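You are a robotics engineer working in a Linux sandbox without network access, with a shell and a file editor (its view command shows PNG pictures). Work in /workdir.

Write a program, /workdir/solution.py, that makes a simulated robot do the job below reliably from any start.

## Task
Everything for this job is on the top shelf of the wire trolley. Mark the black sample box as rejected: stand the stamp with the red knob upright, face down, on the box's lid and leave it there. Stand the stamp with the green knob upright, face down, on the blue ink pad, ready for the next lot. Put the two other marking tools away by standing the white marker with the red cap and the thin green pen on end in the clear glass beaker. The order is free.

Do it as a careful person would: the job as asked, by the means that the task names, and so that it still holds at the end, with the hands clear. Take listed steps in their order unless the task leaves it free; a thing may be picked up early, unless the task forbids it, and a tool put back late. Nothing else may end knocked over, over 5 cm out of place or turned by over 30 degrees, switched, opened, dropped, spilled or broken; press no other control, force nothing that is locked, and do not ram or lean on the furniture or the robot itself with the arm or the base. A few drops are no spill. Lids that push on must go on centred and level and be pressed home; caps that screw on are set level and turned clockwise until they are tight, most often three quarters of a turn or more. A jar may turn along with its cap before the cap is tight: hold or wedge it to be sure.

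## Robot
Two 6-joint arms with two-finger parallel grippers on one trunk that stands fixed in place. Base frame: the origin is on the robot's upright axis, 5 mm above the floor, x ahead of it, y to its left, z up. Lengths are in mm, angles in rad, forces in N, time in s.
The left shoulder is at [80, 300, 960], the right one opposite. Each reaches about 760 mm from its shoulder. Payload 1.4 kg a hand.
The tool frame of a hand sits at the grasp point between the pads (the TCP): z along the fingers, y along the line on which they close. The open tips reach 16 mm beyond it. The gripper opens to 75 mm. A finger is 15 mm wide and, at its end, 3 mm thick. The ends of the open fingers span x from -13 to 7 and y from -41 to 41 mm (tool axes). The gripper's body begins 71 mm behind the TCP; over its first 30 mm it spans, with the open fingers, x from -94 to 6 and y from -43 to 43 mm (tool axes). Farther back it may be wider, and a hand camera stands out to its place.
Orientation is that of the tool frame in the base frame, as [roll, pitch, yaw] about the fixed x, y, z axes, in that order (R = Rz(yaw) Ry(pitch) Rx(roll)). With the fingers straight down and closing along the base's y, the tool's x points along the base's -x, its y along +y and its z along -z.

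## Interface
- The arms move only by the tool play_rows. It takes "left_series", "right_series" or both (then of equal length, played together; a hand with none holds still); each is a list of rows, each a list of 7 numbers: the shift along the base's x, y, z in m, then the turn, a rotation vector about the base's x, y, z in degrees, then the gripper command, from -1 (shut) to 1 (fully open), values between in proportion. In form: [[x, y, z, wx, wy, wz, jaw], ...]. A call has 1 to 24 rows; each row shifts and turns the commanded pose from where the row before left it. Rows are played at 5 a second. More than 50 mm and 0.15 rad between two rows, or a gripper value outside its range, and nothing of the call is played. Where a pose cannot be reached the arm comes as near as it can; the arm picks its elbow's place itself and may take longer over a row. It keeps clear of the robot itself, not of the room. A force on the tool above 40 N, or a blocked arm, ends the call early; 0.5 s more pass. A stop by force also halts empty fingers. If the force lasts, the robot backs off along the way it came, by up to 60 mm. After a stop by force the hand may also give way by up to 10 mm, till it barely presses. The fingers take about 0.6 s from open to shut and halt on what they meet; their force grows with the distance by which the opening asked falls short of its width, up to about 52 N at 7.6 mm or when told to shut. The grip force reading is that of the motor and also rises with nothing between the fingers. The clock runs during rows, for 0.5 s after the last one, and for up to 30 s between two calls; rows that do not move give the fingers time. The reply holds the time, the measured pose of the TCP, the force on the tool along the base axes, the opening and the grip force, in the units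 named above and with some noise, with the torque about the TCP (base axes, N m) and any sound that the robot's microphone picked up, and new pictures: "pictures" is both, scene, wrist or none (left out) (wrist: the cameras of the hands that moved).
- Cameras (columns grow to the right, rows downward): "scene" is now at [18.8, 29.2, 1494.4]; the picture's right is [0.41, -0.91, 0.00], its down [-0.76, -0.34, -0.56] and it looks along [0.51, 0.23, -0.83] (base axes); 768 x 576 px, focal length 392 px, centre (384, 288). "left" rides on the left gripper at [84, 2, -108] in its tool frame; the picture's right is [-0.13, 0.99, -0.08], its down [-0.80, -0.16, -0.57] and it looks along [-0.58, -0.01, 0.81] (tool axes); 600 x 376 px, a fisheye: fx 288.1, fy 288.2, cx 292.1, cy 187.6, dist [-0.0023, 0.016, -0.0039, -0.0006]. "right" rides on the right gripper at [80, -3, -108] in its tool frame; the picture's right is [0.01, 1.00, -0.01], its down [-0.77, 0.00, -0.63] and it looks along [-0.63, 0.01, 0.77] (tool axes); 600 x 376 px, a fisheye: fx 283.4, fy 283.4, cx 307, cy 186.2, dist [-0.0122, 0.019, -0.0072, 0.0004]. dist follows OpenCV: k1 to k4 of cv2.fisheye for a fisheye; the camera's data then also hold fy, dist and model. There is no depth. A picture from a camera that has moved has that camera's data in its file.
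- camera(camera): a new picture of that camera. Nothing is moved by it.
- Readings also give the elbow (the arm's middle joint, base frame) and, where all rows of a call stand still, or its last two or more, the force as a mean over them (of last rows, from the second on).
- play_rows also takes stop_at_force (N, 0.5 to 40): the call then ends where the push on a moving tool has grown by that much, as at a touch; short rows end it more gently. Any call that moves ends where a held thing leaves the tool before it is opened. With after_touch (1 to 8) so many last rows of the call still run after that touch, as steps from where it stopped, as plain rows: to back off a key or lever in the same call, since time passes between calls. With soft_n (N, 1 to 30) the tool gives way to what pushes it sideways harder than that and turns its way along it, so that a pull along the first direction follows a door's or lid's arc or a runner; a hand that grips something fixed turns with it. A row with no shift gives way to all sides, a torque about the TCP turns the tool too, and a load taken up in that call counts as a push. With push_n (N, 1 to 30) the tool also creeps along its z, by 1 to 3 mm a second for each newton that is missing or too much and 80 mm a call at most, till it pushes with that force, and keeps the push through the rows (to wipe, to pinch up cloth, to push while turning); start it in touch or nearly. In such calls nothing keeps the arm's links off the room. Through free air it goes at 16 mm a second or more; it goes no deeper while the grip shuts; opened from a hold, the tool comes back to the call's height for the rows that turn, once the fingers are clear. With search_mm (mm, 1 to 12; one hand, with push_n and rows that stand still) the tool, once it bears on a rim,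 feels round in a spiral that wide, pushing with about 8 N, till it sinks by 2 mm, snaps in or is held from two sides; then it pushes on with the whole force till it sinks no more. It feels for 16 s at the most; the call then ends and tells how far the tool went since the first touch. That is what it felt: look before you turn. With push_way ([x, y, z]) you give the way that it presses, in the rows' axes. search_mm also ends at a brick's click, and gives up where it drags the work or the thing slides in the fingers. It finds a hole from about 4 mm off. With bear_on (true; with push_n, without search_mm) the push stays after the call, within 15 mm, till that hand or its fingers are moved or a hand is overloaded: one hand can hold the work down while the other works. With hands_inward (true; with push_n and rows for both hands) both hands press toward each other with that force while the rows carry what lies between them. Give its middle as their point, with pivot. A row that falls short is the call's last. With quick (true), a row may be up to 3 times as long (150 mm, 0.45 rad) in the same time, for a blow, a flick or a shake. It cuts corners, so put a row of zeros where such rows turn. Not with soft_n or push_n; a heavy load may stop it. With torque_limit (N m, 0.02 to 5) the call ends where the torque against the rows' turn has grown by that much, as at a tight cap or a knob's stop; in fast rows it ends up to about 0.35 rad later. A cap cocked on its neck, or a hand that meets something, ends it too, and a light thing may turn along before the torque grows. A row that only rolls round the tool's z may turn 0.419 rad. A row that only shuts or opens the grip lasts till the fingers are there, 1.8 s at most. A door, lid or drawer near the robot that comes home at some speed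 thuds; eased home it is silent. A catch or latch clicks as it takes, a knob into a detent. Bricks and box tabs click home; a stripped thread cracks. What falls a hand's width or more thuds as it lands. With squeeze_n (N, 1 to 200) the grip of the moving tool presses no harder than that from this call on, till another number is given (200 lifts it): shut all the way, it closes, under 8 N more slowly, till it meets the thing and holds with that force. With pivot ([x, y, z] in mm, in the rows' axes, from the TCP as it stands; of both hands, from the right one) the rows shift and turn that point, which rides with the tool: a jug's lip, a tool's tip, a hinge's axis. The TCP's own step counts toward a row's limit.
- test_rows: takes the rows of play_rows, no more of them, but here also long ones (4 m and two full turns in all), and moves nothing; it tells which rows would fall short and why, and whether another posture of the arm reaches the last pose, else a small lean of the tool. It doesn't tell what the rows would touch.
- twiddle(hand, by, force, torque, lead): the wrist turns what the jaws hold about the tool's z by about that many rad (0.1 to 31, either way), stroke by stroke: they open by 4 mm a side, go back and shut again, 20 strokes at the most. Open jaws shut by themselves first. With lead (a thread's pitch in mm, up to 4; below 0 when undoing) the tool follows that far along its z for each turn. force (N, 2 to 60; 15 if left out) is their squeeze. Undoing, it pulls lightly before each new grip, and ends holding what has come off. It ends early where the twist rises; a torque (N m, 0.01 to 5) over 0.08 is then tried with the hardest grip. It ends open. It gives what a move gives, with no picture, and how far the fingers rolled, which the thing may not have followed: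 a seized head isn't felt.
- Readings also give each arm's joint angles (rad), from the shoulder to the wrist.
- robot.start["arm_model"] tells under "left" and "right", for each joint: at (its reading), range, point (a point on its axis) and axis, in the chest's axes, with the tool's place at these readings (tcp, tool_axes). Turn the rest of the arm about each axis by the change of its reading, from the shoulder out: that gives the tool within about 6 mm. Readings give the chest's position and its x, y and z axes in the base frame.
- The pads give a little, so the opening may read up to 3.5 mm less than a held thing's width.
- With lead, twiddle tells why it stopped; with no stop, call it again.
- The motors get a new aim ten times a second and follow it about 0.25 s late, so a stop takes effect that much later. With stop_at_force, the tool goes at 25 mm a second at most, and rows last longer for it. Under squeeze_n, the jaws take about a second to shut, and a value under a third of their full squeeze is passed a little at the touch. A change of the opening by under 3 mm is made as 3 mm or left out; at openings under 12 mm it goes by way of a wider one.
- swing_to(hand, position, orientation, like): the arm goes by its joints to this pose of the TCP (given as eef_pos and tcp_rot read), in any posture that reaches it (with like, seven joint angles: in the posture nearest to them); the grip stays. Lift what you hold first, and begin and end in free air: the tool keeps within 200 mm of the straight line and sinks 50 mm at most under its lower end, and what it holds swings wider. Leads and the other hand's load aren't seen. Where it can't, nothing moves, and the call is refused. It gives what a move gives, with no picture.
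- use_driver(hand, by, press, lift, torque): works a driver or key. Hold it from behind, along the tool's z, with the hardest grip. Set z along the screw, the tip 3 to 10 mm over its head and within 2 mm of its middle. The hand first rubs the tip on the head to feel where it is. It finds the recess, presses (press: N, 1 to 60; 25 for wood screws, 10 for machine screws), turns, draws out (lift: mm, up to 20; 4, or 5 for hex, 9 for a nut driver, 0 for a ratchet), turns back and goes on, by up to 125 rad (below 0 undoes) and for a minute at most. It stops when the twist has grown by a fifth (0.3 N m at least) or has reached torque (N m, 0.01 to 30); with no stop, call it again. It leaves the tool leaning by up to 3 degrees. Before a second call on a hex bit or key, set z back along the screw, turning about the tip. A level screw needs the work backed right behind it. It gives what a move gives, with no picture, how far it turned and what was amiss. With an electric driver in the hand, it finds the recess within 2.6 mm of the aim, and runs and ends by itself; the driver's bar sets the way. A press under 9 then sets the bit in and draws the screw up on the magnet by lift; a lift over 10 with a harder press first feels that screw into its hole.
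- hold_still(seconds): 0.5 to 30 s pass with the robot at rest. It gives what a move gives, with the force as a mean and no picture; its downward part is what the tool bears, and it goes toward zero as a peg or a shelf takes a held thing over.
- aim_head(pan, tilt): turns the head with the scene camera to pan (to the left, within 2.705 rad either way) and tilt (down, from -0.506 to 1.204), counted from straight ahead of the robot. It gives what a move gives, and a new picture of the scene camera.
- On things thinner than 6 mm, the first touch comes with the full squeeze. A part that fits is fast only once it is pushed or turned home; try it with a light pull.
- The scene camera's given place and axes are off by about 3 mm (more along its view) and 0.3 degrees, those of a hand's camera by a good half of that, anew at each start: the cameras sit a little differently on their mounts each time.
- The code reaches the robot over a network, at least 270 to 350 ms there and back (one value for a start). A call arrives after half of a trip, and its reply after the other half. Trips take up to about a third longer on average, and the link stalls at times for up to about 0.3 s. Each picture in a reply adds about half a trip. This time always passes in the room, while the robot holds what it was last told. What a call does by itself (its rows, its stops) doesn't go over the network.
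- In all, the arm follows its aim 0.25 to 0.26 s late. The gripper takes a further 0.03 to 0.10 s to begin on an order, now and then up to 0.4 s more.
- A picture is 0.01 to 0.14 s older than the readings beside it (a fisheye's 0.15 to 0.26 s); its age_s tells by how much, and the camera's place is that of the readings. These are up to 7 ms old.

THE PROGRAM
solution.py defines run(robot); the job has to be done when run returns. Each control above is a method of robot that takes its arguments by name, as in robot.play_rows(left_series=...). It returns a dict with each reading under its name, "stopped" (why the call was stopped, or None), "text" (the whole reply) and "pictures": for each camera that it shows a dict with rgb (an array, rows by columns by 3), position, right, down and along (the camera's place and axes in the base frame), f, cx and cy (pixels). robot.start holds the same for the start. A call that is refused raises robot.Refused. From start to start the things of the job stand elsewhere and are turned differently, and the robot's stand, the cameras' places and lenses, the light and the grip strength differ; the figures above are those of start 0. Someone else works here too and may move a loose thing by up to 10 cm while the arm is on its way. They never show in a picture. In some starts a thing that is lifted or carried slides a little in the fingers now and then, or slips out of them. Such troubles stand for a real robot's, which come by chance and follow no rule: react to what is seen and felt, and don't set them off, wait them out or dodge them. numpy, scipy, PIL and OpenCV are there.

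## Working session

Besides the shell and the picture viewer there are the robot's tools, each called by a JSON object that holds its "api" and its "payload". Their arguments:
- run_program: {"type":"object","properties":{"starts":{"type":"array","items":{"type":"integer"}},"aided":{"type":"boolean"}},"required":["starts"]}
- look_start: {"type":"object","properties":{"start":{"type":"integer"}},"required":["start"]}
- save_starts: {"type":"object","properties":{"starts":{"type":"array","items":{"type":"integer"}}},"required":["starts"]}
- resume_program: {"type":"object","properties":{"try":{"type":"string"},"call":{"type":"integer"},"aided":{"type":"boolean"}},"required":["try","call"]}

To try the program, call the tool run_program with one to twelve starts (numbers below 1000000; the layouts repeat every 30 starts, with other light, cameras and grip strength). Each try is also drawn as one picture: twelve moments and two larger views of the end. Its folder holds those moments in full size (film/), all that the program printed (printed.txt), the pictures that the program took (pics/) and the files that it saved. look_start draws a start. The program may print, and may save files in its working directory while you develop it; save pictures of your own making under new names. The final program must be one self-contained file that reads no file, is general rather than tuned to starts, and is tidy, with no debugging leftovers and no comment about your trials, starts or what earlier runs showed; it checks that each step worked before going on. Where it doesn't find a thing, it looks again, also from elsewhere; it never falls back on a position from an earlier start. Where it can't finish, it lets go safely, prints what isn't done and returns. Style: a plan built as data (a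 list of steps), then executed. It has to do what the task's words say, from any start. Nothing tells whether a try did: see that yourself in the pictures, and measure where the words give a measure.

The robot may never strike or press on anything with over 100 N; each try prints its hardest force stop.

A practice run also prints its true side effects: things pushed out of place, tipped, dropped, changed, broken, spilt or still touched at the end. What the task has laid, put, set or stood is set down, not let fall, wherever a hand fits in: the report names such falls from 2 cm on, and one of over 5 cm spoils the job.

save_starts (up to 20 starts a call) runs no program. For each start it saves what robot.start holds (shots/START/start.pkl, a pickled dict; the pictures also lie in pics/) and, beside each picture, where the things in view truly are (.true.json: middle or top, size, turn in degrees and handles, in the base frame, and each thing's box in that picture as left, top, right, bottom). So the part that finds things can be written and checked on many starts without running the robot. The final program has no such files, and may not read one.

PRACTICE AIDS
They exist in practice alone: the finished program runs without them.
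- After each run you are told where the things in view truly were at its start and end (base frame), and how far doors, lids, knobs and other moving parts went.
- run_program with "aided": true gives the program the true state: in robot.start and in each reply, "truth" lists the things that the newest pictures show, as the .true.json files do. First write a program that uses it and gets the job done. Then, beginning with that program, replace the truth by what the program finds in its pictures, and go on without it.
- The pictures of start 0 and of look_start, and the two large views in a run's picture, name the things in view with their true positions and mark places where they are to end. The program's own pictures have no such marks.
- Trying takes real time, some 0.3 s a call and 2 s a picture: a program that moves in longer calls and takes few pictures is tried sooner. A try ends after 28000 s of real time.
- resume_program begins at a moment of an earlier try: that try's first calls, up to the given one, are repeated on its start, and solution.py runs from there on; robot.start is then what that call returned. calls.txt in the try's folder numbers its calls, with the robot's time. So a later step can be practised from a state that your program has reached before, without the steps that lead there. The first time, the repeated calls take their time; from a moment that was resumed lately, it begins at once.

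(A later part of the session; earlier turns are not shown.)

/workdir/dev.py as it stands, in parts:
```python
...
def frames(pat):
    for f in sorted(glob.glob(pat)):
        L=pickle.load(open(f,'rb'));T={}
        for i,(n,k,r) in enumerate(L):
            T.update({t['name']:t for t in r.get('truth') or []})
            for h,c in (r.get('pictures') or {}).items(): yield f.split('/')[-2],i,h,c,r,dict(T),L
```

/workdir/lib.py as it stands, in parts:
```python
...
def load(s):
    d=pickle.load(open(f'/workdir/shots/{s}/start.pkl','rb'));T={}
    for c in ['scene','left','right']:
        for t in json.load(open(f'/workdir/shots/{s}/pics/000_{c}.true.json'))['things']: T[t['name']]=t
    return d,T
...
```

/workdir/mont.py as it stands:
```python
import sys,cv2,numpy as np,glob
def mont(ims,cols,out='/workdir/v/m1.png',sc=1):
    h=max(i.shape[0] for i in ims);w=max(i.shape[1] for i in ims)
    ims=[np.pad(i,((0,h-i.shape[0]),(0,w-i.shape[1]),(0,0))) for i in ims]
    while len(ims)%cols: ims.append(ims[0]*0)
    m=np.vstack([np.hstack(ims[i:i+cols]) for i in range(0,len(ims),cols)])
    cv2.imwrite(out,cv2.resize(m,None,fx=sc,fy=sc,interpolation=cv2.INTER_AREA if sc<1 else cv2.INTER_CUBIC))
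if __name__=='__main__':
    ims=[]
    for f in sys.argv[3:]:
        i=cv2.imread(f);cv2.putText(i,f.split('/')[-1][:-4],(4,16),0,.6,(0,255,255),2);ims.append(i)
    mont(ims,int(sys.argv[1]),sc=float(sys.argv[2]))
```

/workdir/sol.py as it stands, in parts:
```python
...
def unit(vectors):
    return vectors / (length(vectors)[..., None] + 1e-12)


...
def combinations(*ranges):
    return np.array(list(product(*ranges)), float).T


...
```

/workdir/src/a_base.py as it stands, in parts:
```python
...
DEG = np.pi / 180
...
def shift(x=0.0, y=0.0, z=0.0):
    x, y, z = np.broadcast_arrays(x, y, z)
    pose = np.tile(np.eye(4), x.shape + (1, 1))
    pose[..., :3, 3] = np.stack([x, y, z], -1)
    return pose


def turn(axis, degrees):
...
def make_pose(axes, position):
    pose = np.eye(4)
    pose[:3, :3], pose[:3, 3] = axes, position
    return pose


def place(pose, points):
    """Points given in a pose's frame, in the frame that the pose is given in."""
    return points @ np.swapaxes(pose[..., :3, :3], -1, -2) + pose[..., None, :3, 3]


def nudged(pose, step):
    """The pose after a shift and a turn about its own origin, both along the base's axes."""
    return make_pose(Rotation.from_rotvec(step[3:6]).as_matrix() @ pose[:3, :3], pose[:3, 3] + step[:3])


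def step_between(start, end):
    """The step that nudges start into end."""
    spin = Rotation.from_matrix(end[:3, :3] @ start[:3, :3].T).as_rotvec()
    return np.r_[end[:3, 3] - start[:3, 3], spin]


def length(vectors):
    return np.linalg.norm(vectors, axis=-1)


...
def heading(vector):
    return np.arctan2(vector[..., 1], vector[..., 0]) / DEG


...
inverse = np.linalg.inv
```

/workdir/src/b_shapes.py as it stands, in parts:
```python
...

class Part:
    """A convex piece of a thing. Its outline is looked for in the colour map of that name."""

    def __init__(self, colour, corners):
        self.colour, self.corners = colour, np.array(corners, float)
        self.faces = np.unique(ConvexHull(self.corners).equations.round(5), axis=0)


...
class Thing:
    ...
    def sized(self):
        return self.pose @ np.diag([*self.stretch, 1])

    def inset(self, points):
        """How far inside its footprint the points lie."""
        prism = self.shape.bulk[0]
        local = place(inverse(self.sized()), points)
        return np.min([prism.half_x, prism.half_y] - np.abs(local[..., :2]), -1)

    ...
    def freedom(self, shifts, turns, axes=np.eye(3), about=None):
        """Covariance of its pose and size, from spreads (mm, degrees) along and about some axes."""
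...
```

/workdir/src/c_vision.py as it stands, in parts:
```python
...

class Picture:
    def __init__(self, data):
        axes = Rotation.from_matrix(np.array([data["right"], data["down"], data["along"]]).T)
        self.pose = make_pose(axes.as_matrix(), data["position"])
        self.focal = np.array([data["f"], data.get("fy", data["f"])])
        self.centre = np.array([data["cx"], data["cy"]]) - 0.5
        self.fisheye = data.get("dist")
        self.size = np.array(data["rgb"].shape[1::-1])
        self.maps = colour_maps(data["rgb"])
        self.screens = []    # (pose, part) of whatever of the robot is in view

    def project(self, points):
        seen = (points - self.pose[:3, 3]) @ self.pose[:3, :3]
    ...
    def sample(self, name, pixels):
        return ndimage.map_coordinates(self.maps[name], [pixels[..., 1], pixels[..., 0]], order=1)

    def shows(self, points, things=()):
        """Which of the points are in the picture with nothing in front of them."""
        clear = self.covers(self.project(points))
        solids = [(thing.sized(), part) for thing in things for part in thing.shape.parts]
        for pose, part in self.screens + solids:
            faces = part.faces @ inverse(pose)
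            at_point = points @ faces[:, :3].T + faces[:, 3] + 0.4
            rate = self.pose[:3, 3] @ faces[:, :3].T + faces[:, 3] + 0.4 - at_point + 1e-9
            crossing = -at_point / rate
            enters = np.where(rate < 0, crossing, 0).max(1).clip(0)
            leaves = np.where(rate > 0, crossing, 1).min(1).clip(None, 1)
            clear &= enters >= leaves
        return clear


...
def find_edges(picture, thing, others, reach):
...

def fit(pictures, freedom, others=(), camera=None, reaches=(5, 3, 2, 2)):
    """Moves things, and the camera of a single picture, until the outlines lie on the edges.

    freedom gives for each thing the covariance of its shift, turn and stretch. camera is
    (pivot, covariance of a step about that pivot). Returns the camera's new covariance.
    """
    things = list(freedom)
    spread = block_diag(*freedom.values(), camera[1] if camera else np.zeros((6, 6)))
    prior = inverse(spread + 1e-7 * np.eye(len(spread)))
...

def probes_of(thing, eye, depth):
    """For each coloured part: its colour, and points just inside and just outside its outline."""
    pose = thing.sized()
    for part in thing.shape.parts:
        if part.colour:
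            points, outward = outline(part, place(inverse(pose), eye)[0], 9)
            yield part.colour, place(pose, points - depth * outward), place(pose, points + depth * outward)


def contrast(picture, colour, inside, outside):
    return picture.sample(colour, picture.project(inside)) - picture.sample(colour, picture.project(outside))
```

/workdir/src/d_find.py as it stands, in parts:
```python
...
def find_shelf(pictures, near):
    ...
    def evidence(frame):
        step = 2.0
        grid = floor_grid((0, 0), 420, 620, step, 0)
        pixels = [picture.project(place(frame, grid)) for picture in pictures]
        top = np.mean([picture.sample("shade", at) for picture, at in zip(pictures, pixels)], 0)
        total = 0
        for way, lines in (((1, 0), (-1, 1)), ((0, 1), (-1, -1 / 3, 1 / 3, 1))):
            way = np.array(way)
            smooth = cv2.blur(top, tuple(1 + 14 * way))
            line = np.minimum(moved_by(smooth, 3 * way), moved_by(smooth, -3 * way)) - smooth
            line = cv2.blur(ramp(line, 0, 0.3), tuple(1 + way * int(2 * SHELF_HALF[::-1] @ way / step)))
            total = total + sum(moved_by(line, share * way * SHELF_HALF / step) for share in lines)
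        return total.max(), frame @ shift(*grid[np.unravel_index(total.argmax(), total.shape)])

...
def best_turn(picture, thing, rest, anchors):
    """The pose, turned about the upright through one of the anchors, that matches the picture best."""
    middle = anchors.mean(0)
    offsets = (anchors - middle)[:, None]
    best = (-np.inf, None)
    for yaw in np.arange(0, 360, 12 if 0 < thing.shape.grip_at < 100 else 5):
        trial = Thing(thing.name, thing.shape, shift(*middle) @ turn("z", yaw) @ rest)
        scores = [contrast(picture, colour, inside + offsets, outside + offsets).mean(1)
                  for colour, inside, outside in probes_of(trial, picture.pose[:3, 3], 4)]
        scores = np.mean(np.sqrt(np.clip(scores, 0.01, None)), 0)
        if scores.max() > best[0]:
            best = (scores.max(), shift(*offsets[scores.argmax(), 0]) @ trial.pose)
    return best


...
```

View /workdir/v/m1.png

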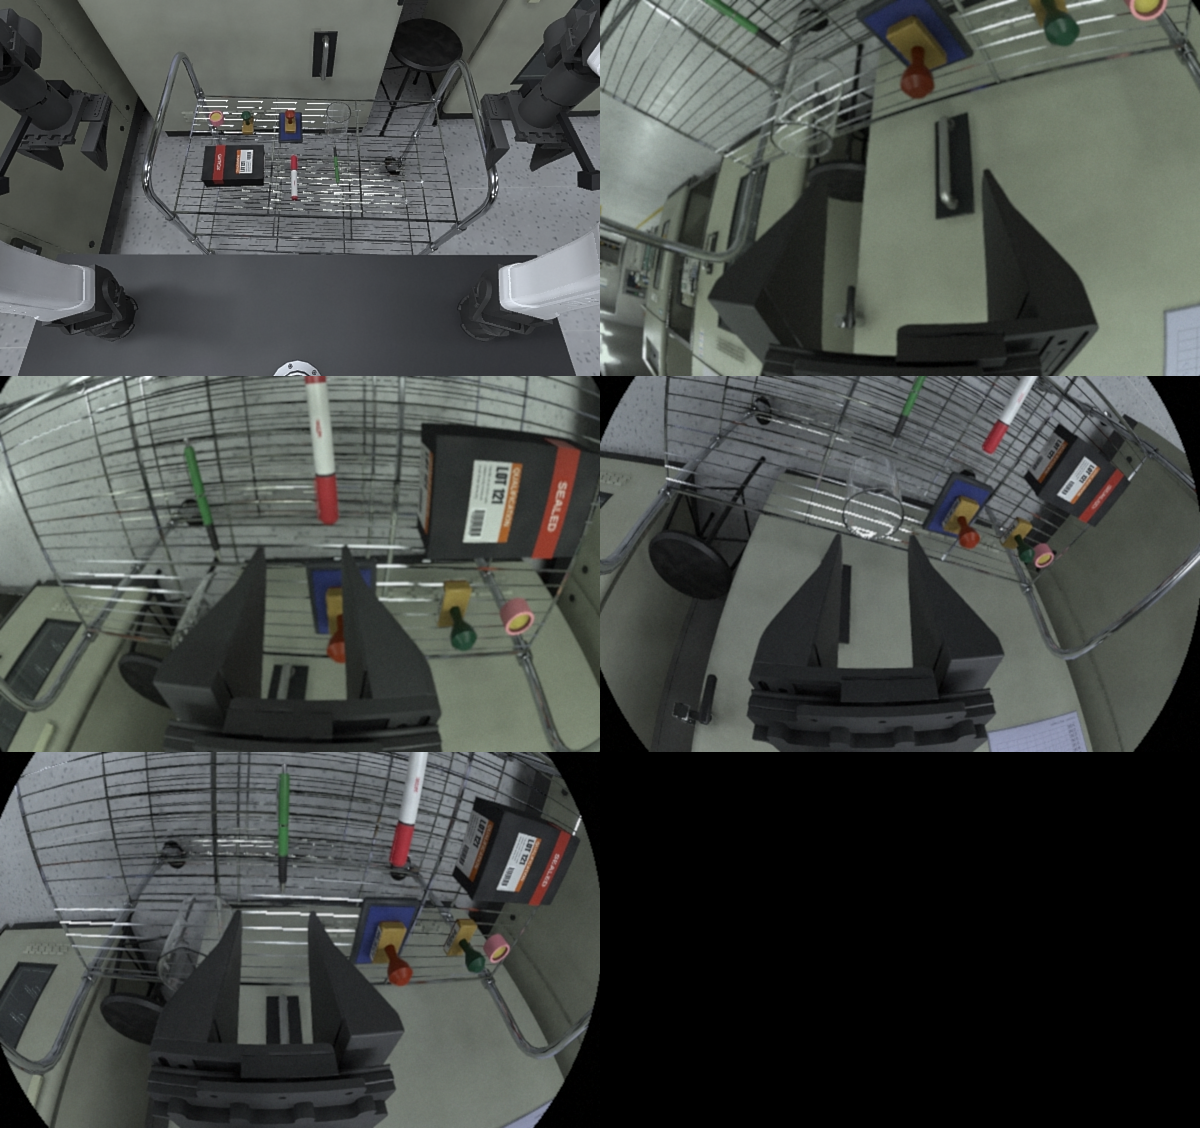

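```bash
cd /workdir && cat > src/e_arm.py <<'E'

# ---------------------------------------------------------------- the arms

class Setback(Exception):
    """Something did not go as planned."""


UPPER_ARM, FOREARM, WRIST, SHOULDER_OUT = 264.0, 252.2, 73.9, 20.0
CHAIN = ((shift(), "z"), (shift(x=SHOULDER_OUT), "y"), (shift(z=UPPER_ARM), "y"),
         (shift(z=FOREARM), "y"), (shift(z=WRIST), "x"), (shift(), "z"))
JOINT_RANGE = np.array([(-120, -80, 16, -74, -88, -118), (120, 111, 160, 101, 88, 118)])
TOOL = shift(43.6, 0, 166.7)
PALM = np.r_[lattice((-79, -30, -86, 18), (-9, -30, -86, 18), 3, (-79, 30, -86, 18), (-9, 30, -86, 18), 3),
             np.linspace((-44, 0, -120, 36), (-44, 0, -170, 38), 2)]
HAND_CAMERA = np.linspace((0, 0, -140, 14), (83, 0, -114, 26), 4)
FULL_OPENING, SQUEEZE, TOUCH_FORCE = 75.0, 35.0, 7.0


def finger_balls(opening, side):
    y = side * opening / 2
    return lattice((3.5, y + 1.5 * side, 13.5, 2.5), (-3.5, y + 1.5 * side, 13.5, 2.5), 3,
                   (-9, y + 15 * side, -58, 15), (-72, y + 15 * side, -64, 15), 6)


class Arm:
    """One arm. Its poses are where the hand truly is on the map, not where the motors read it."""

    def __init__(self, robot, side):
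        self.robot, self.side = robot, side
        hub, shoulder = np.add(robot.start["arm_model"][side]["point"][:2], robot.start["chest position"])
        self.base = shift(hub[0], hub[1], shoulder[2])
        self.parking = self.base @ shift(230, 70 * np.sign(hub[1]), 10) @ turn("y", 180)
        self.flaws = np.zeros(12)    # offsets of the joints, then a shift and a turn of the hand
        self.doubt = np.diag(np.r_[np.array([1, 1, 1.5, 2.5, 2.5, 2.5]) * DEG, [6] * 3, [0.7 * DEG] * 3] ** 2)
        self.load = self.hold = None    # the thing in the fingers, and its pose in the tool frame
        self.read(robot.start)
        self.opening, self.last_fix = self.gap, self.reading

    def read(self, reply):
        axes = Rotation.from_euler("xyz", reply[f"{self.side}_tcp_rot"]).as_matrix()
        self.reading = make_pose(axes, reply[f"{self.side}_eef_pos"])
        self.gap = reply[f"{self.side}_finger_gap"]

    def links(self, joints):
        poses = [self.base]
        for i, (offset, axis) in enumerate(CHAIN):
            poses.append(poses[-1] @ offset @ turn(axis, joints[..., i]))
        return poses[1:] + [poses[-1] @ TOOL]

    def joints_for(self, poses):
        """Joint angles in degrees. Where a pose is too far away the elbow comes out straight."""
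        hand = inverse(self.base) @ poses @ inverse(TOOL)
        swing = heading(hand[..., :3, 3])
        hand = np.moveaxis(turn("z", -swing) @ hand, (-2, -1), (0, 1))
        pitch = np.arctan2(hand[0, 2], hand[2, 2]) % (2 * np.pi)
        out, up = hand[0, 3] - SHOULDER_OUT - WRIST * np.sin(pitch), hand[2, 3] - WRIST * np.cos(pitch)
        bend = (out ** 2 + up ** 2 - UPPER_ARM ** 2 - FOREARM ** 2) / (2 * UPPER_ARM * FOREARM)
        elbow = np.arccos(np.clip(bend, -1, 1))
        shoulder = np.arctan2(out, up) - np.arctan2(FOREARM * np.sin(elbow), UPPER_ARM + FOREARM * np.cos(elbow))
        sideways, roll = -np.arcsin(np.clip(hand[1, 2], -1, 1)), np.arctan2(hand[1, 0], hand[1, 1])
        return np.stack([swing * DEG, shoulder, elbow, pitch - shoulder - elbow, sideways, roll], -1) / DEG

    @staticmethod
    def leeway(joints):
        """Degrees left to the nearest end of a joint's range."""
        return np.minimum(joints - JOINT_RANGE[0], JOINT_RANGE[1] - joints).min(-1)

    def balls(self, joints, opening):
        """Groups of balls that fill the two fingers, palm, camera, wrist, forearm and upper arm."""
        _, upper_arm, forearm, wrist, _, _, tool = self.links(joints)
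        groups = [(tool, finger_balls(opening, -1)), (tool, finger_balls(opening, 1)), (tool, PALM),
                  (tool, HAND_CAMERA), (wrist, np.linspace((0, 0, 0, 42), (0, 0, WRIST, 46), 2)),
                  (forearm, np.linspace((-35, 0, 10, 65), (0, 0, FOREARM, 42), 5)),
                  (upper_arm, np.linspace((0, 0, 0, 55), (0, 0, UPPER_ARM, 55), 2))]
        return [place_balls(pose, balls) for pose, balls in groups]

    def effects(self, pose):
        """The step of the hand that each of the flaws makes at that pose."""
        links = self.links(self.joints_for(pose))
        axes = np.array([link[:3, "xyz".index(axis)] for link, (_, axis) in zip(links, CHAIN)])
        levers = np.array([pose[:3, 3] - link[:3, 3] for link in links[:6]])
        return np.c_[np.c_[np.cross(axes, levers), axes].T, np.eye(6)]

    @property
    def pose(self):
        return nudged(self.reading, self.effects(self.reading) @ self.flaws)

    def reading_for(self, pose):
        reading = pose
        for _ in range(2):
            reading = nudged(pose, -self.effects(reading) @ self.flaws)
        return reading

    def drift(self):
        """Adds the doubt that has come with moving. Returns the covariance of the hand's pose."""
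        distance, angle = length(step_between(self.last_fix, self.reading).reshape(2, 3))
        spreads = [min(1.2 + 0.015 * distance + 5 * angle, 7), (0.3 + 0.002 * distance + angle) * DEG]
        self.doubt[6:, 6:] += np.diag(np.repeat(spreads, 3) ** 2)
        self.last_fix = self.reading
        effects = self.effects(self.reading)
        return effects @ self.doubt @ effects.T

    def learn(self, pose, covariance):
        """Takes over the pose of the hand, with its covariance, that was fitted to a picture."""
        effects = self.effects(self.reading)
        before = effects @ self.doubt @ effects.T
        gain = self.doubt @ effects.T @ inverse(before)
        self.flaws = self.flaws + gain @ step_between(self.pose, pose)
        self.doubt = self.doubt - gain @ (before - covariance) @ gain.T

    def play(self, steps, **options):
        """Plays the steps as rows. Returns whether the arm was stopped on the way."""
        jaw = float(np.clip(2 * self.opening / FULL_OPENING - 1, -1, 1))
        rows = [[*(step[:3] / 1000).tolist(), *(step[3:] / DEG).tolist(), jaw] for step in steps]
        for first in range(0, len(rows), 24):
            reply = self.robot.play_rows(**{f"{self.side}_series": rows[first:first + 24]}, **options)
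            self.read(reply)
            if self.load and self.gap < 3:
                lost, self.load = self.load, None
                raise Setback(f"the {lost.name} slipped out of the fingers")
            if reply["stopped"]:
                return True
        return False

    def follow(self, poses, stride=40, **options):
        steps, at = [], self.reading
        for reading in map(self.reading_for, poses):
            step, at = step_between(at, reading), reading
            count = 1 + int(max(length(step[:3]) / stride, length(step[3:]) / 0.14))
            steps += [step / count] * count
        return self.play(steps, **options)

    def settle(self, pose, tolerance=2.0):
        """Goes straight to a pose nearby, and makes up for what the soft joints leave undone."""
        for _ in range(5):
            distance, angle = length(step_between(self.pose, pose).reshape(2, 3))
            if distance < tolerance and angle < tolerance * DEG:
                return
            if self.follow([pose], stride=15):
                raise Setback("the hand ran into something")
        if length(self.pose[:3, 3] - pose[:3, 3]) > tolerance + 6:
            raise Setback("the hand did not get to its place")

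    def lower(self, pose, slack):
        """Goes down gently until something bears the hand, within slack of that pose."""
        for _ in range(3):
            stopped = self.follow([shift(z=-slack) @ pose], stride=4, stop_at_force=TOUCH_FORCE)
            height = self.pose[2, 3] - pose[2, 3]
            if height < (slack if stopped else -slack / 2):
                return
        if height > slack:
            raise Setback("something is in the way")

    def set_fingers(self, opening):
        self.opening = opening
        self.play([np.zeros(6)] * 3, squeeze_n=SQUEEZE)

E
python3 - <<'E'
import re
s=open('/workdir/src/a_base.py').read()
s=s.replace('''def nudged(pose, step):''','''def place_balls(pose, balls):
    """The same for rows of x, y, z and radius."""
    centres = place(pose, balls[:, :3])
    return np.concatenate([centres, np.broadcast_to(balls[:, 3:], centres.shape[:-1] + (1,))], -1)


def lattice(a, b, across, c, d, along):
    """Rows that run from the line between a and b to the line between c and d."""
    return np.linspace(np.linspace(a, b, across), np.linspace(c, d, across), along).reshape(-1, len(a))


def nudged(pose, step):''')
open('/workdir/src/a_base.py','w').write(s)
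E
cat > t10.py <<'E'
from dev import *
class R: pass
errs=pickle.load(open('errs.pkl','rb'))
E={(e[0],e[1],e[2]):e for e in errs}
arms={};out=[]
for run,i,h,c,r,T,L in frames('runs/00[36]*/log.pkl'):
    if h=='scene': continue
    if (run,h) not in arms:
        R.start=L[0][2];arms[run,h]=Arm(R,h)
    a=arms[run,h];a.read(r)
    q=a.joints_for(a.reading);qq=np.array(r[h+'_joint angles'])[[0,1,3,4,5,6]]/DEG
    assert length(step_between(a.links(q)[-1],a.reading))<1e-6
    if run=='003_start0' and i in(4,15,23): print(h,q.round(1),qq.round(1))
    e=E[run,i,h]
    if i==0: continue
    S=a.drift();true=nudged(a.reading,e[3]);inn=step_between(a.pose,true)
    C=inverse(inverse(S)+inverse(e[4]));post=C@inverse(e[4])@inn
    out.append((inn@inverse(S+e[4])@inn,length(inn[:3]),length(inn[3:])/DEG))
    a.learn(nudged(a.pose,post),C)
out=np.array(out);print(np.percentile(out,[25,50,75,90,100],axis=0).round(1))
F=np.array([a.flaws for a in arms.values()]);print((F[:,:6]/DEG).round(1).T,F[:,6:9].round(0).T,(F[:,9:]/DEG).std(0))
print([ (n,list(r.keys())) for n,k,r in pickle.load(open('runs/003_start0/log.pkl','rb')) if n=='camera'][:1])
print(np.ptp([pickle.load(open(f'shots/{s}/start.pkl','rb'))['chest position'] for s in range(30)],axis=0))
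E
python3 t10.py
```

```text
left [-18.   30.9  85.8  38.6  -1.   -2.8] [18.1 31.  99.5 24.8 91.   2.8]
left [-20.9  66.8  63.1  50.1  -0.2 -20.9] [20.9 67.  76.6 36.4 90.2 20.9]
right [39.6 60.1 55.1 56.3  6.7 39. ] [39.5 60.3 68.6 42.7 96.7 39. ]
[[ 0.4  1.8  0.3]
 [ 0.8  3.1  0.5]
 [ 1.2  4.7  0.8]
 [ 2.1  7.4  2.5]
 [13.  18.9  5.6]]
[[-0.2  0.6 -0.3  0.3 -0.3  0.3  0.4 -0.3  0.1 -0.   0.   0.6  0.   0.3]
 [ 0.4  0.3  0.2 -0.2 -0.2  0.3  0.2  0.   0.4  0.3  0.1  0.1  0.2  0.4]
 [-0.9  0.5 -0.1  0.1 -0.1  0.1 -0.   0.1  0.2  0.4 -0.4  0.3  0.1  0.3]
 [ 3.6  1.4  0.8 -1.   0.7  0.5  0.5  0.5  2.5  1.9  0.5  0.7  0.6  1.4]
 [-0.4  2.1 -0.6  1.6 -1.9  0.4  0.5 -2.2  1.7 -1.7 -0.3  2.4 -0.4 -0.7]
 [ 0.6 -0.6  0.5  1.6  0.9 -1.3 -1.7  0.4 -2.6  0.6 -3.2 -0.1  0.4  1.3]] [[ 20.  10.   6.  -4.   3.   6.  14.   4.  16.  11.   8.   8.  11.  12.]
 [ -2.   5.  -4.   3.  -4.   5.   4.  -4.   3.  -1.  -1.   5.  -3.  -1.]
 [ -5.   4.   2.   1.  -0.  -4. -12.   1.  -0.   2.  -6.   1.  -0.  -0.]] [0.46394598 0.45891464 0.41959818]
[('camera', ['stopped', 'text', 'taken', 'truth', 'pictures'])]
[0.4 0.4 0.3]
```

```bash
cd /workdir && python3 - <<'E'
s=open('src/c_vision.py').read()
s=s.replace('''class Picture:
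    def __init__(self, data):
        axes = Rotation.from_matrix(np.array([data["right"], data["down"], data["along"]]).T)
        self.pose = make_pose(axes.as_matrix(), data["position"])
''','''def camera_pose(data):
    axes = Rotation.from_matrix(np.array([data["right"], data["down"], data["along"]]).T)
    return make_pose(axes.as_matrix(), data["position"])


class Picture:
    def __init__(self, data):
        self.pose = camera_pose(data)
''')
s=s.replace('''        self.screens = []    # (pose, part) of whatever of the robot is in view
''','''        self.screens = []    # faces, in the camera's frame, of what hides the view and moves with the robot

    def screen_off(self, hulls):
        hulls = [faces @ self.pose for faces in hulls]
        self.screens += [faces for faces in hulls if faces[:, 3].max() > 0]
''')
s=s.replace('''        solids = [(thing.sized(), part) for thing in things for part in thing.shape.parts]
        for pose, part in self.screens + solids:
            faces = part.faces @ inverse(pose)
''','''        hulls = [faces @ inverse(self.pose) for faces in self.screens]
        for faces in hulls + [faces for thing in things for faces in thing.hulls()]:
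''')
a=s.index('def fit(');b=s.index('def probes_of')
s=s[:a]+s[b:].rstrip()+'''


def fit(pictures, freedom, others=(), camera=None, rough=False):
    """Moves things, and the camera of a single picture, until the outlines lie on the edges.

    freedom gives for each thing the covariance of its shift, turn and stretch. camera is
    (pivot, covariance of a step about that pivot). Returns the camera's new covariance.
    With rough, the fit begins with a search all over these covariances.
    """
    things = list(freedom)
    pivot, camera_spread = camera or (np.zeros(3), np.zeros((6, 6)))
    pivot = shift(*pivot)
    mount = inverse(pivot) @ pictures[0].pose
    spread = block_diag(*freedom.values(), camera_spread)
    spread += 1e-7 * np.eye(len(spread))
    prior = inverse(spread)

    def motions(thing, points):
        """How the points move in front of the camera with each of the unknowns."""
        def rigid(about):
            turning = np.cross(np.eye(3), (points - about)[:, None])
            return np.concatenate([np.broadcast_to(np.eye(3), turning.shape), turning], 1)

        axes, first = thing.pose[:3, :3], 9 * things.index(thing)
        result = np.zeros((len(points), len(spread), 3))
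        result[:, first:first + 6], result[:, -6:] = rigid(thing.position), -rigid(pivot[:3, 3])
        result[:, first + 6:first + 9] = ((points - thing.position) @ axes)[..., None] * axes.T
        return result

    def search():
        probes = []
        for picture, thing in product(pictures, things):
            for colour, inside, outside in probes_of(thing, picture.pose[:3, 3]):
                shown = picture.shows(inside)
                probes.append((picture, colour, inside[shown], outside[shown], motions(thing, inside[shown])))
        best, random = np.zeros(len(spread)), np.random.default_rng(0)
        for scale in (1.2, 0.5, 0.2):
            steps = np.r_[[best], best + scale * random.multivariate_normal(0 * best, spread, 600)]
            score = sum(contrast(picture, colour, inside, outside, np.tensordot(steps, ways, (1, 1))).sum(1)
                        for picture, colour, inside, outside, ways in probes)
            best = steps[np.argmax(score - 0.1 * np.sum(steps @ prior * steps, 1))]
        return best

    def refine(reach):
        found = [(thing, find_edges(picture, thing, [*things, *others], reach))
                 for picture, thing in product(pictures, things)]
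        rows = np.concatenate([np.einsum("nij,nj->ni", motions(thing, e.points), e.slopes) for thing, e in found])
        misses, weights = np.concatenate([(e.misses, e.weights) for _, e in found], 1)
        step = np.zeros(len(spread))
        for scale in (reach, reach / 2, 0.8, 0.8):
            trust = 0.6 * weights / (1 + ((misses - rows @ step) / scale) ** 2)
            normal = rows.T @ (rows * trust[:, None]) + prior
            step = np.linalg.solve(normal, rows.T @ (trust * misses) - prior @ total)
        return step, inverse(normal)

    total = np.zeros(len(spread))
    for reach in (None, 8, 5, 3, 2, 2) if rough else (3, 2, 2):
        step, covariance = refine(reach) if reach else (search(), spread)
        total += step
        for thing, change in zip(things, step[:-6].reshape(-1, 9)):
            thing.pose, thing.stretch = nudged(thing.pose, change), thing.stretch + change[6:]
        pivot = nudged(pivot, step[-6:])
        pictures[0].pose = pivot @ mount
    return covariance[-6:, -6:]

'''
s=s.replace('''def probes_of(thing, eye, depth):''','def probes_of(thing, eye):').replace('points - depth * outward','points - 4 * outward').replace('points + depth * outward','points + 4 * outward')
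s=s.replace('''def contrast(picture, colour, inside, outside):
    return picture.sample(colour, picture.project(inside)) - picture.sample(colour, picture.project(outside))''','''def contrast(picture, colour, inside, outside, offsets):
    within, beyond = (picture.sample(colour, picture.project(points + offsets)) for points in (inside, outside))
    return within - beyond''')
open('src/c_vision.py','w').write(s)

s=open('src/d_find.py').read()
s=s.replace('''        scores = [contrast(picture, colour, inside + offsets, outside + offsets).mean(1)
                  for colour, inside, outside in probes_of(trial, picture.pose[:3, 3], 4)]''','''        scores = [contrast(picture, *probe, offsets).mean(1) for probe in probes_of(trial, picture.pose[:3, 3])]''')
s=s.replace('420, 620, step','420, 720, step')
open('src/d_find.py','w').write(s)

s=open('src/b_shapes.py').read()
s=s.replace('''class Part:''','''def hull(corners):
    """The planes of the faces of the convex hull."""
    return np.unique(ConvexHull(corners).equations.round(5), axis=0)


def hull_of_balls(balls):
    ways = unit(combinations(*[(-1, 0, 1)] * 3).T)
    return hull((balls[:, None, :3] + ways * (balls[:, None, 3:] + 1.5)).reshape(-1, 3))


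class Part:''').replace('self.faces = np.unique(ConvexHull(self.corners).equations.round(5), axis=0)','self.faces = hull(self.corners)')
s=s.replace('''    def inset(self, points):''','''    def hulls(self):
        return [part.faces @ inverse(self.sized()) for part in self.shape.parts]

    def distance(self, points):
        local = place(inverse(self.sized()), points)
        return np.min([prism.distance(local) for prism in self.shape.bulk], 0)

    def inset(self, points):''')
open('src/b_shapes.py','w').write(s)
s=open('src/e_arm.py').read()
s=s.replace('[1, 1, 1.5, 2.5, 2.5, 2.5]) * DEG, [6] * 3','[0.7, 0.7, 1, 2.5, 2.5, 2.5]) * DEG, [8] * 3')
s=s.replace('''        self.opening, self.last_fix = self.gap, self.reading
''','''        self.opening, self.last_fix = self.gap, self.reading
        self.mount = inverse(self.reading) @ camera_pose(robot.start["pictures"][side])
''')
open('src/e_arm.py','w').write(s)
E
cat > t11.py <<'E'
from dev import *
class R: pass
ims=[];dm=[]
for run,i,h,c,r,T,L in frames('runs/00[36]_start[01]/log.pkl'):
    R.start=L[0][2]
    if 'left_eef_pos' not in r: r=L[i-1][2]
    arms={s:Arm(R,s) for s in('left','right')}
    for a in arms.values(): a.read(r)
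    pic=Picture(c)
    if h!='scene': dm.append(step_between(arms[h].reading@arms[h].mount,pic.pose))
    if (run[:3],i,h) in (('003',0,'scene'),('003',9,'scene'),('006',9,'left'),('006',12,'right')):
        pic.screen_off([hull_of_balls(b) for a in arms.values() for b in a.balls(a.joints_for(a.pose),a.gap)])
        u,v=np.meshgrid(np.arange(0,pic.size[0],2),np.arange(0,pic.size[1],2))
        import lib
        P=c['position']+2000*lib.ray(c,np.stack([u,v],-1)).reshape(-1,3)
        m=cv2.resize(pic.shows(P).reshape(u.shape).astype('uint8'),tuple(pic.size))
        im=(255*(c['rgb'][...,::-1]/255)**.7).astype('uint8').copy();cv2.drawContours(im,cv2.findContours(m,cv2.RETR_LIST,1)[0],-1,(0,255,255),1);ims.append(im if h!='scene' else im[80:456,84:684])
        print([len(f) for f in pic.screens])
print(np.abs(dm).max(0));mont(ims,2)
E
python3 t11.py
```

```text
[69, 69, 72, 58, 56, 60, 60, 69, 69, 73, 58, 56, 60, 60]
[69, 69, 71, 56, 60, 60, 69, 69, 73, 58, 56, 57, 56]
[69, 69, 72, 58, 56, 57, 56, 71, 72, 74, 56, 59, 60]
[0.47414779 0.65126787 0.46026531 0.00245388 0.00172706 0.00170256]
```

View /workdir/v/m1.png

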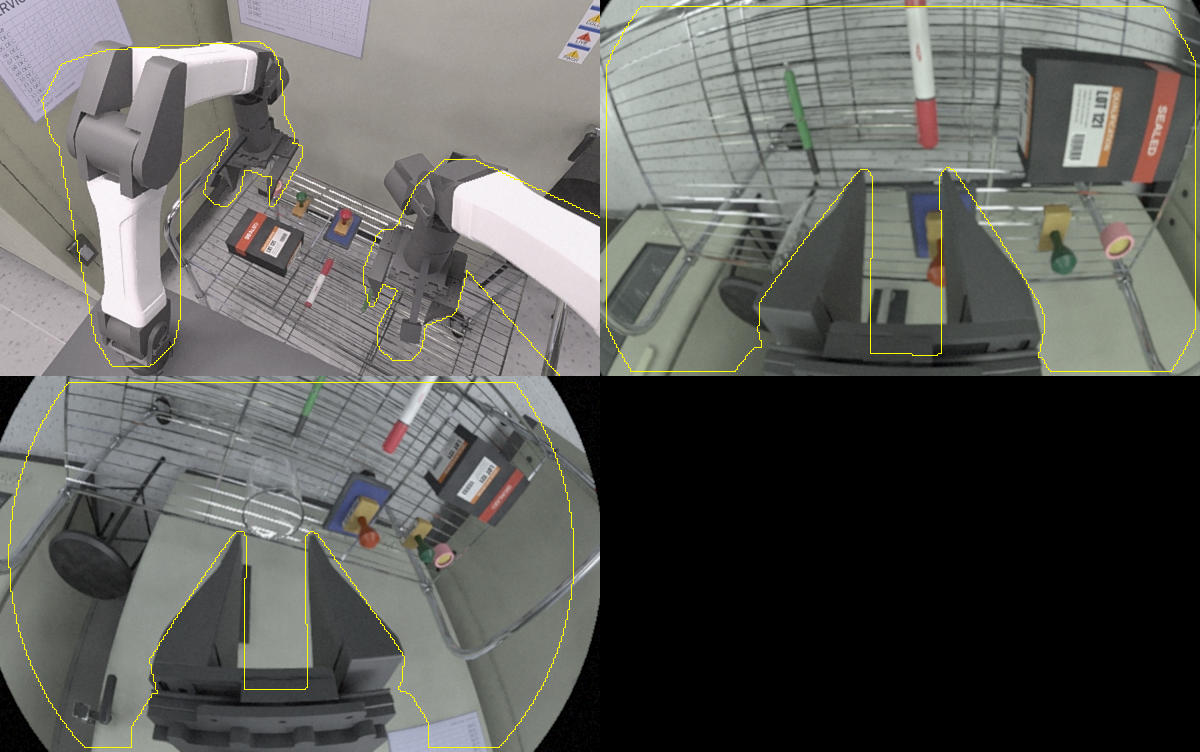

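```bash
cd /workdir && python3 - <<'E'
import pickle,numpy as np
for f in('runs/003_start0','runs/004_start7'):
    L=pickle.load(open(f+'/log.pkl','rb'));prev=None
    for i,(n,k,r) in enumerate(L):
        if 'stop_at_force' in k:
            h='left' if 'left_series' in k else 'right';rows=np.array(k[h+'_series'])
            print(i,h,len(rows),rows[:,2].sum().round(3),prev[h+'_eef_pos'],prev[h+'_force'],'->',r[h+'_eef_pos'],r[h+'_force'],r['t']-prev['t'],r['stopped'],[ (a,b) for a,b in r.items() if a not in prev and a not in('pictures','truth')])
        if 'left_eef_pos' in r: prev=r
E
```

```text
26 right 9 -0.045 [337.5, -153.2, 620.4] [1.9, 1.6, -3.0] -> [341.6, -151.2, 595.4] [2.3, 1.4, 0.9] 2.700000000000003 stopped in row 8 (right hand): the force on the tool changed by as much as was asked; the commanded pose now lies on the row's line, as far along as the tool got [('stopped in row 8 (right hand)', "the force on the tool changed by as much as was asked; the commanded pose now lies on the row's line, as far along as the tool got")]
30 right 9 -0.045 [349.6, -148.2, 627.2] [-1.9, -0.1, 2.1] -> [345.7, -149.5, 595.3] [2.0, 0.8, 0.8] 3.1000000000000014 stopped in row 9 (right hand): the force on the tool changed by as much as was asked; the commanded pose now lies on the row's line, as far along as the tool got [('stopped in row 9 (right hand)', "the force on the tool changed by as much as was asked; the commanded pose now lies on the row's line, as far along as the tool got")]
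34 right 9 -0.045 [360.5, -147.4, 628.8] [-2.7, -0.1, 2.7] -> [357.0, -148.7, 595.2] [0.4, 0.0, 1.4] 3.1000000000000085 stopped in row 9 (right hand): the force on the tool changed by as much as was asked; the commanded pose now lies on the row's line, as far along as the tool got [('stopped in row 9 (right hand)', "the force on the tool changed by as much as was asked; the commanded pose now lies on the row's line, as far along as the tool got")]
18 left 10 -0.05 [296.9, 205.7, 723.0] [-0.3, -0.7, 1.5] -> [294.0, 207.7, 686.1] [0.1, -1.6, -0.9] 2.8999999999999986 stopped in row 10 (left hand): the force on the tool changed by as much as was asked; the commanded pose now lies on the row's line, as far along as the tool got [('stopped in row 10 (left hand)', "the force on the tool changed by as much as was asked; the commanded pose now lies on the row's line, as far along as the tool got")]
25 right 9 -0.045 [393.1, -71.9, 634.3] [0.0, -1.3, 3.2] -> [394.8, -71.2, 634.1] [1.2, 1.2, 1.1] 1.5999999999999943 stopped in row 2 (right hand): the force on the tool changed by as much as was asked; the commanded pose now lies on the row's line, as far along as the tool got [('stopped in row 2 (right hand)', "the force on the tool changed by as much as was asked; the commanded pose now lies on the row's line, as far along as the tool got")]
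32 right 8 -0.04 [397.4, -260.1, 620.8] [-1.8, -0.6, 2.8] -> [397.0, -259.9, 592.7] [2.0, 0.8, 0.7] 2.6000000000000085 stopped in row 8 (right hand): the force on the tool changed by as much as was asked; the commanded pose now lies on the row's line, as far along as the tool got [('stopped in row 8 (right hand)', "the force on the tool changed by as much as was asked; the commanded pose now lies on the row's line, as far along as the tool got")]
38 right 9 -0.045 [332.3, 39.7, 628.1] [-2.5, -3.5, 2.3] -> [332.8, 50.0, 614.2] [1.2, 2.2, -0.5] 2.3999999999999915 stopped in row 7 (right hand): the force on the tool changed by as much as was asked; the commanded pose now lies on the row's line, as far along as the tool got [('stopped in row 7 (right hand)', "the force on the tool changed by as much as was asked; the commanded pose now lies on the row's line, as far along as the tool got")]
45 right 8 -0.04 [401.1, -201.5, 622.2] [-3.6, -0.2, 2.9] -> [400.1, -201.2, 593.2] [0.7, 1.1, 0.6] 2.5999999999999943 stopped in row 8 (right hand): the force on the tool changed by as much as was asked; the commanded pose now lies on the row's line, as far along as the tool got [('stopped in row 8 (right hand)', "the force on the tool changed by as much as was asked; the commanded pose now lies on the row's line, as far along as the tool got")]
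```

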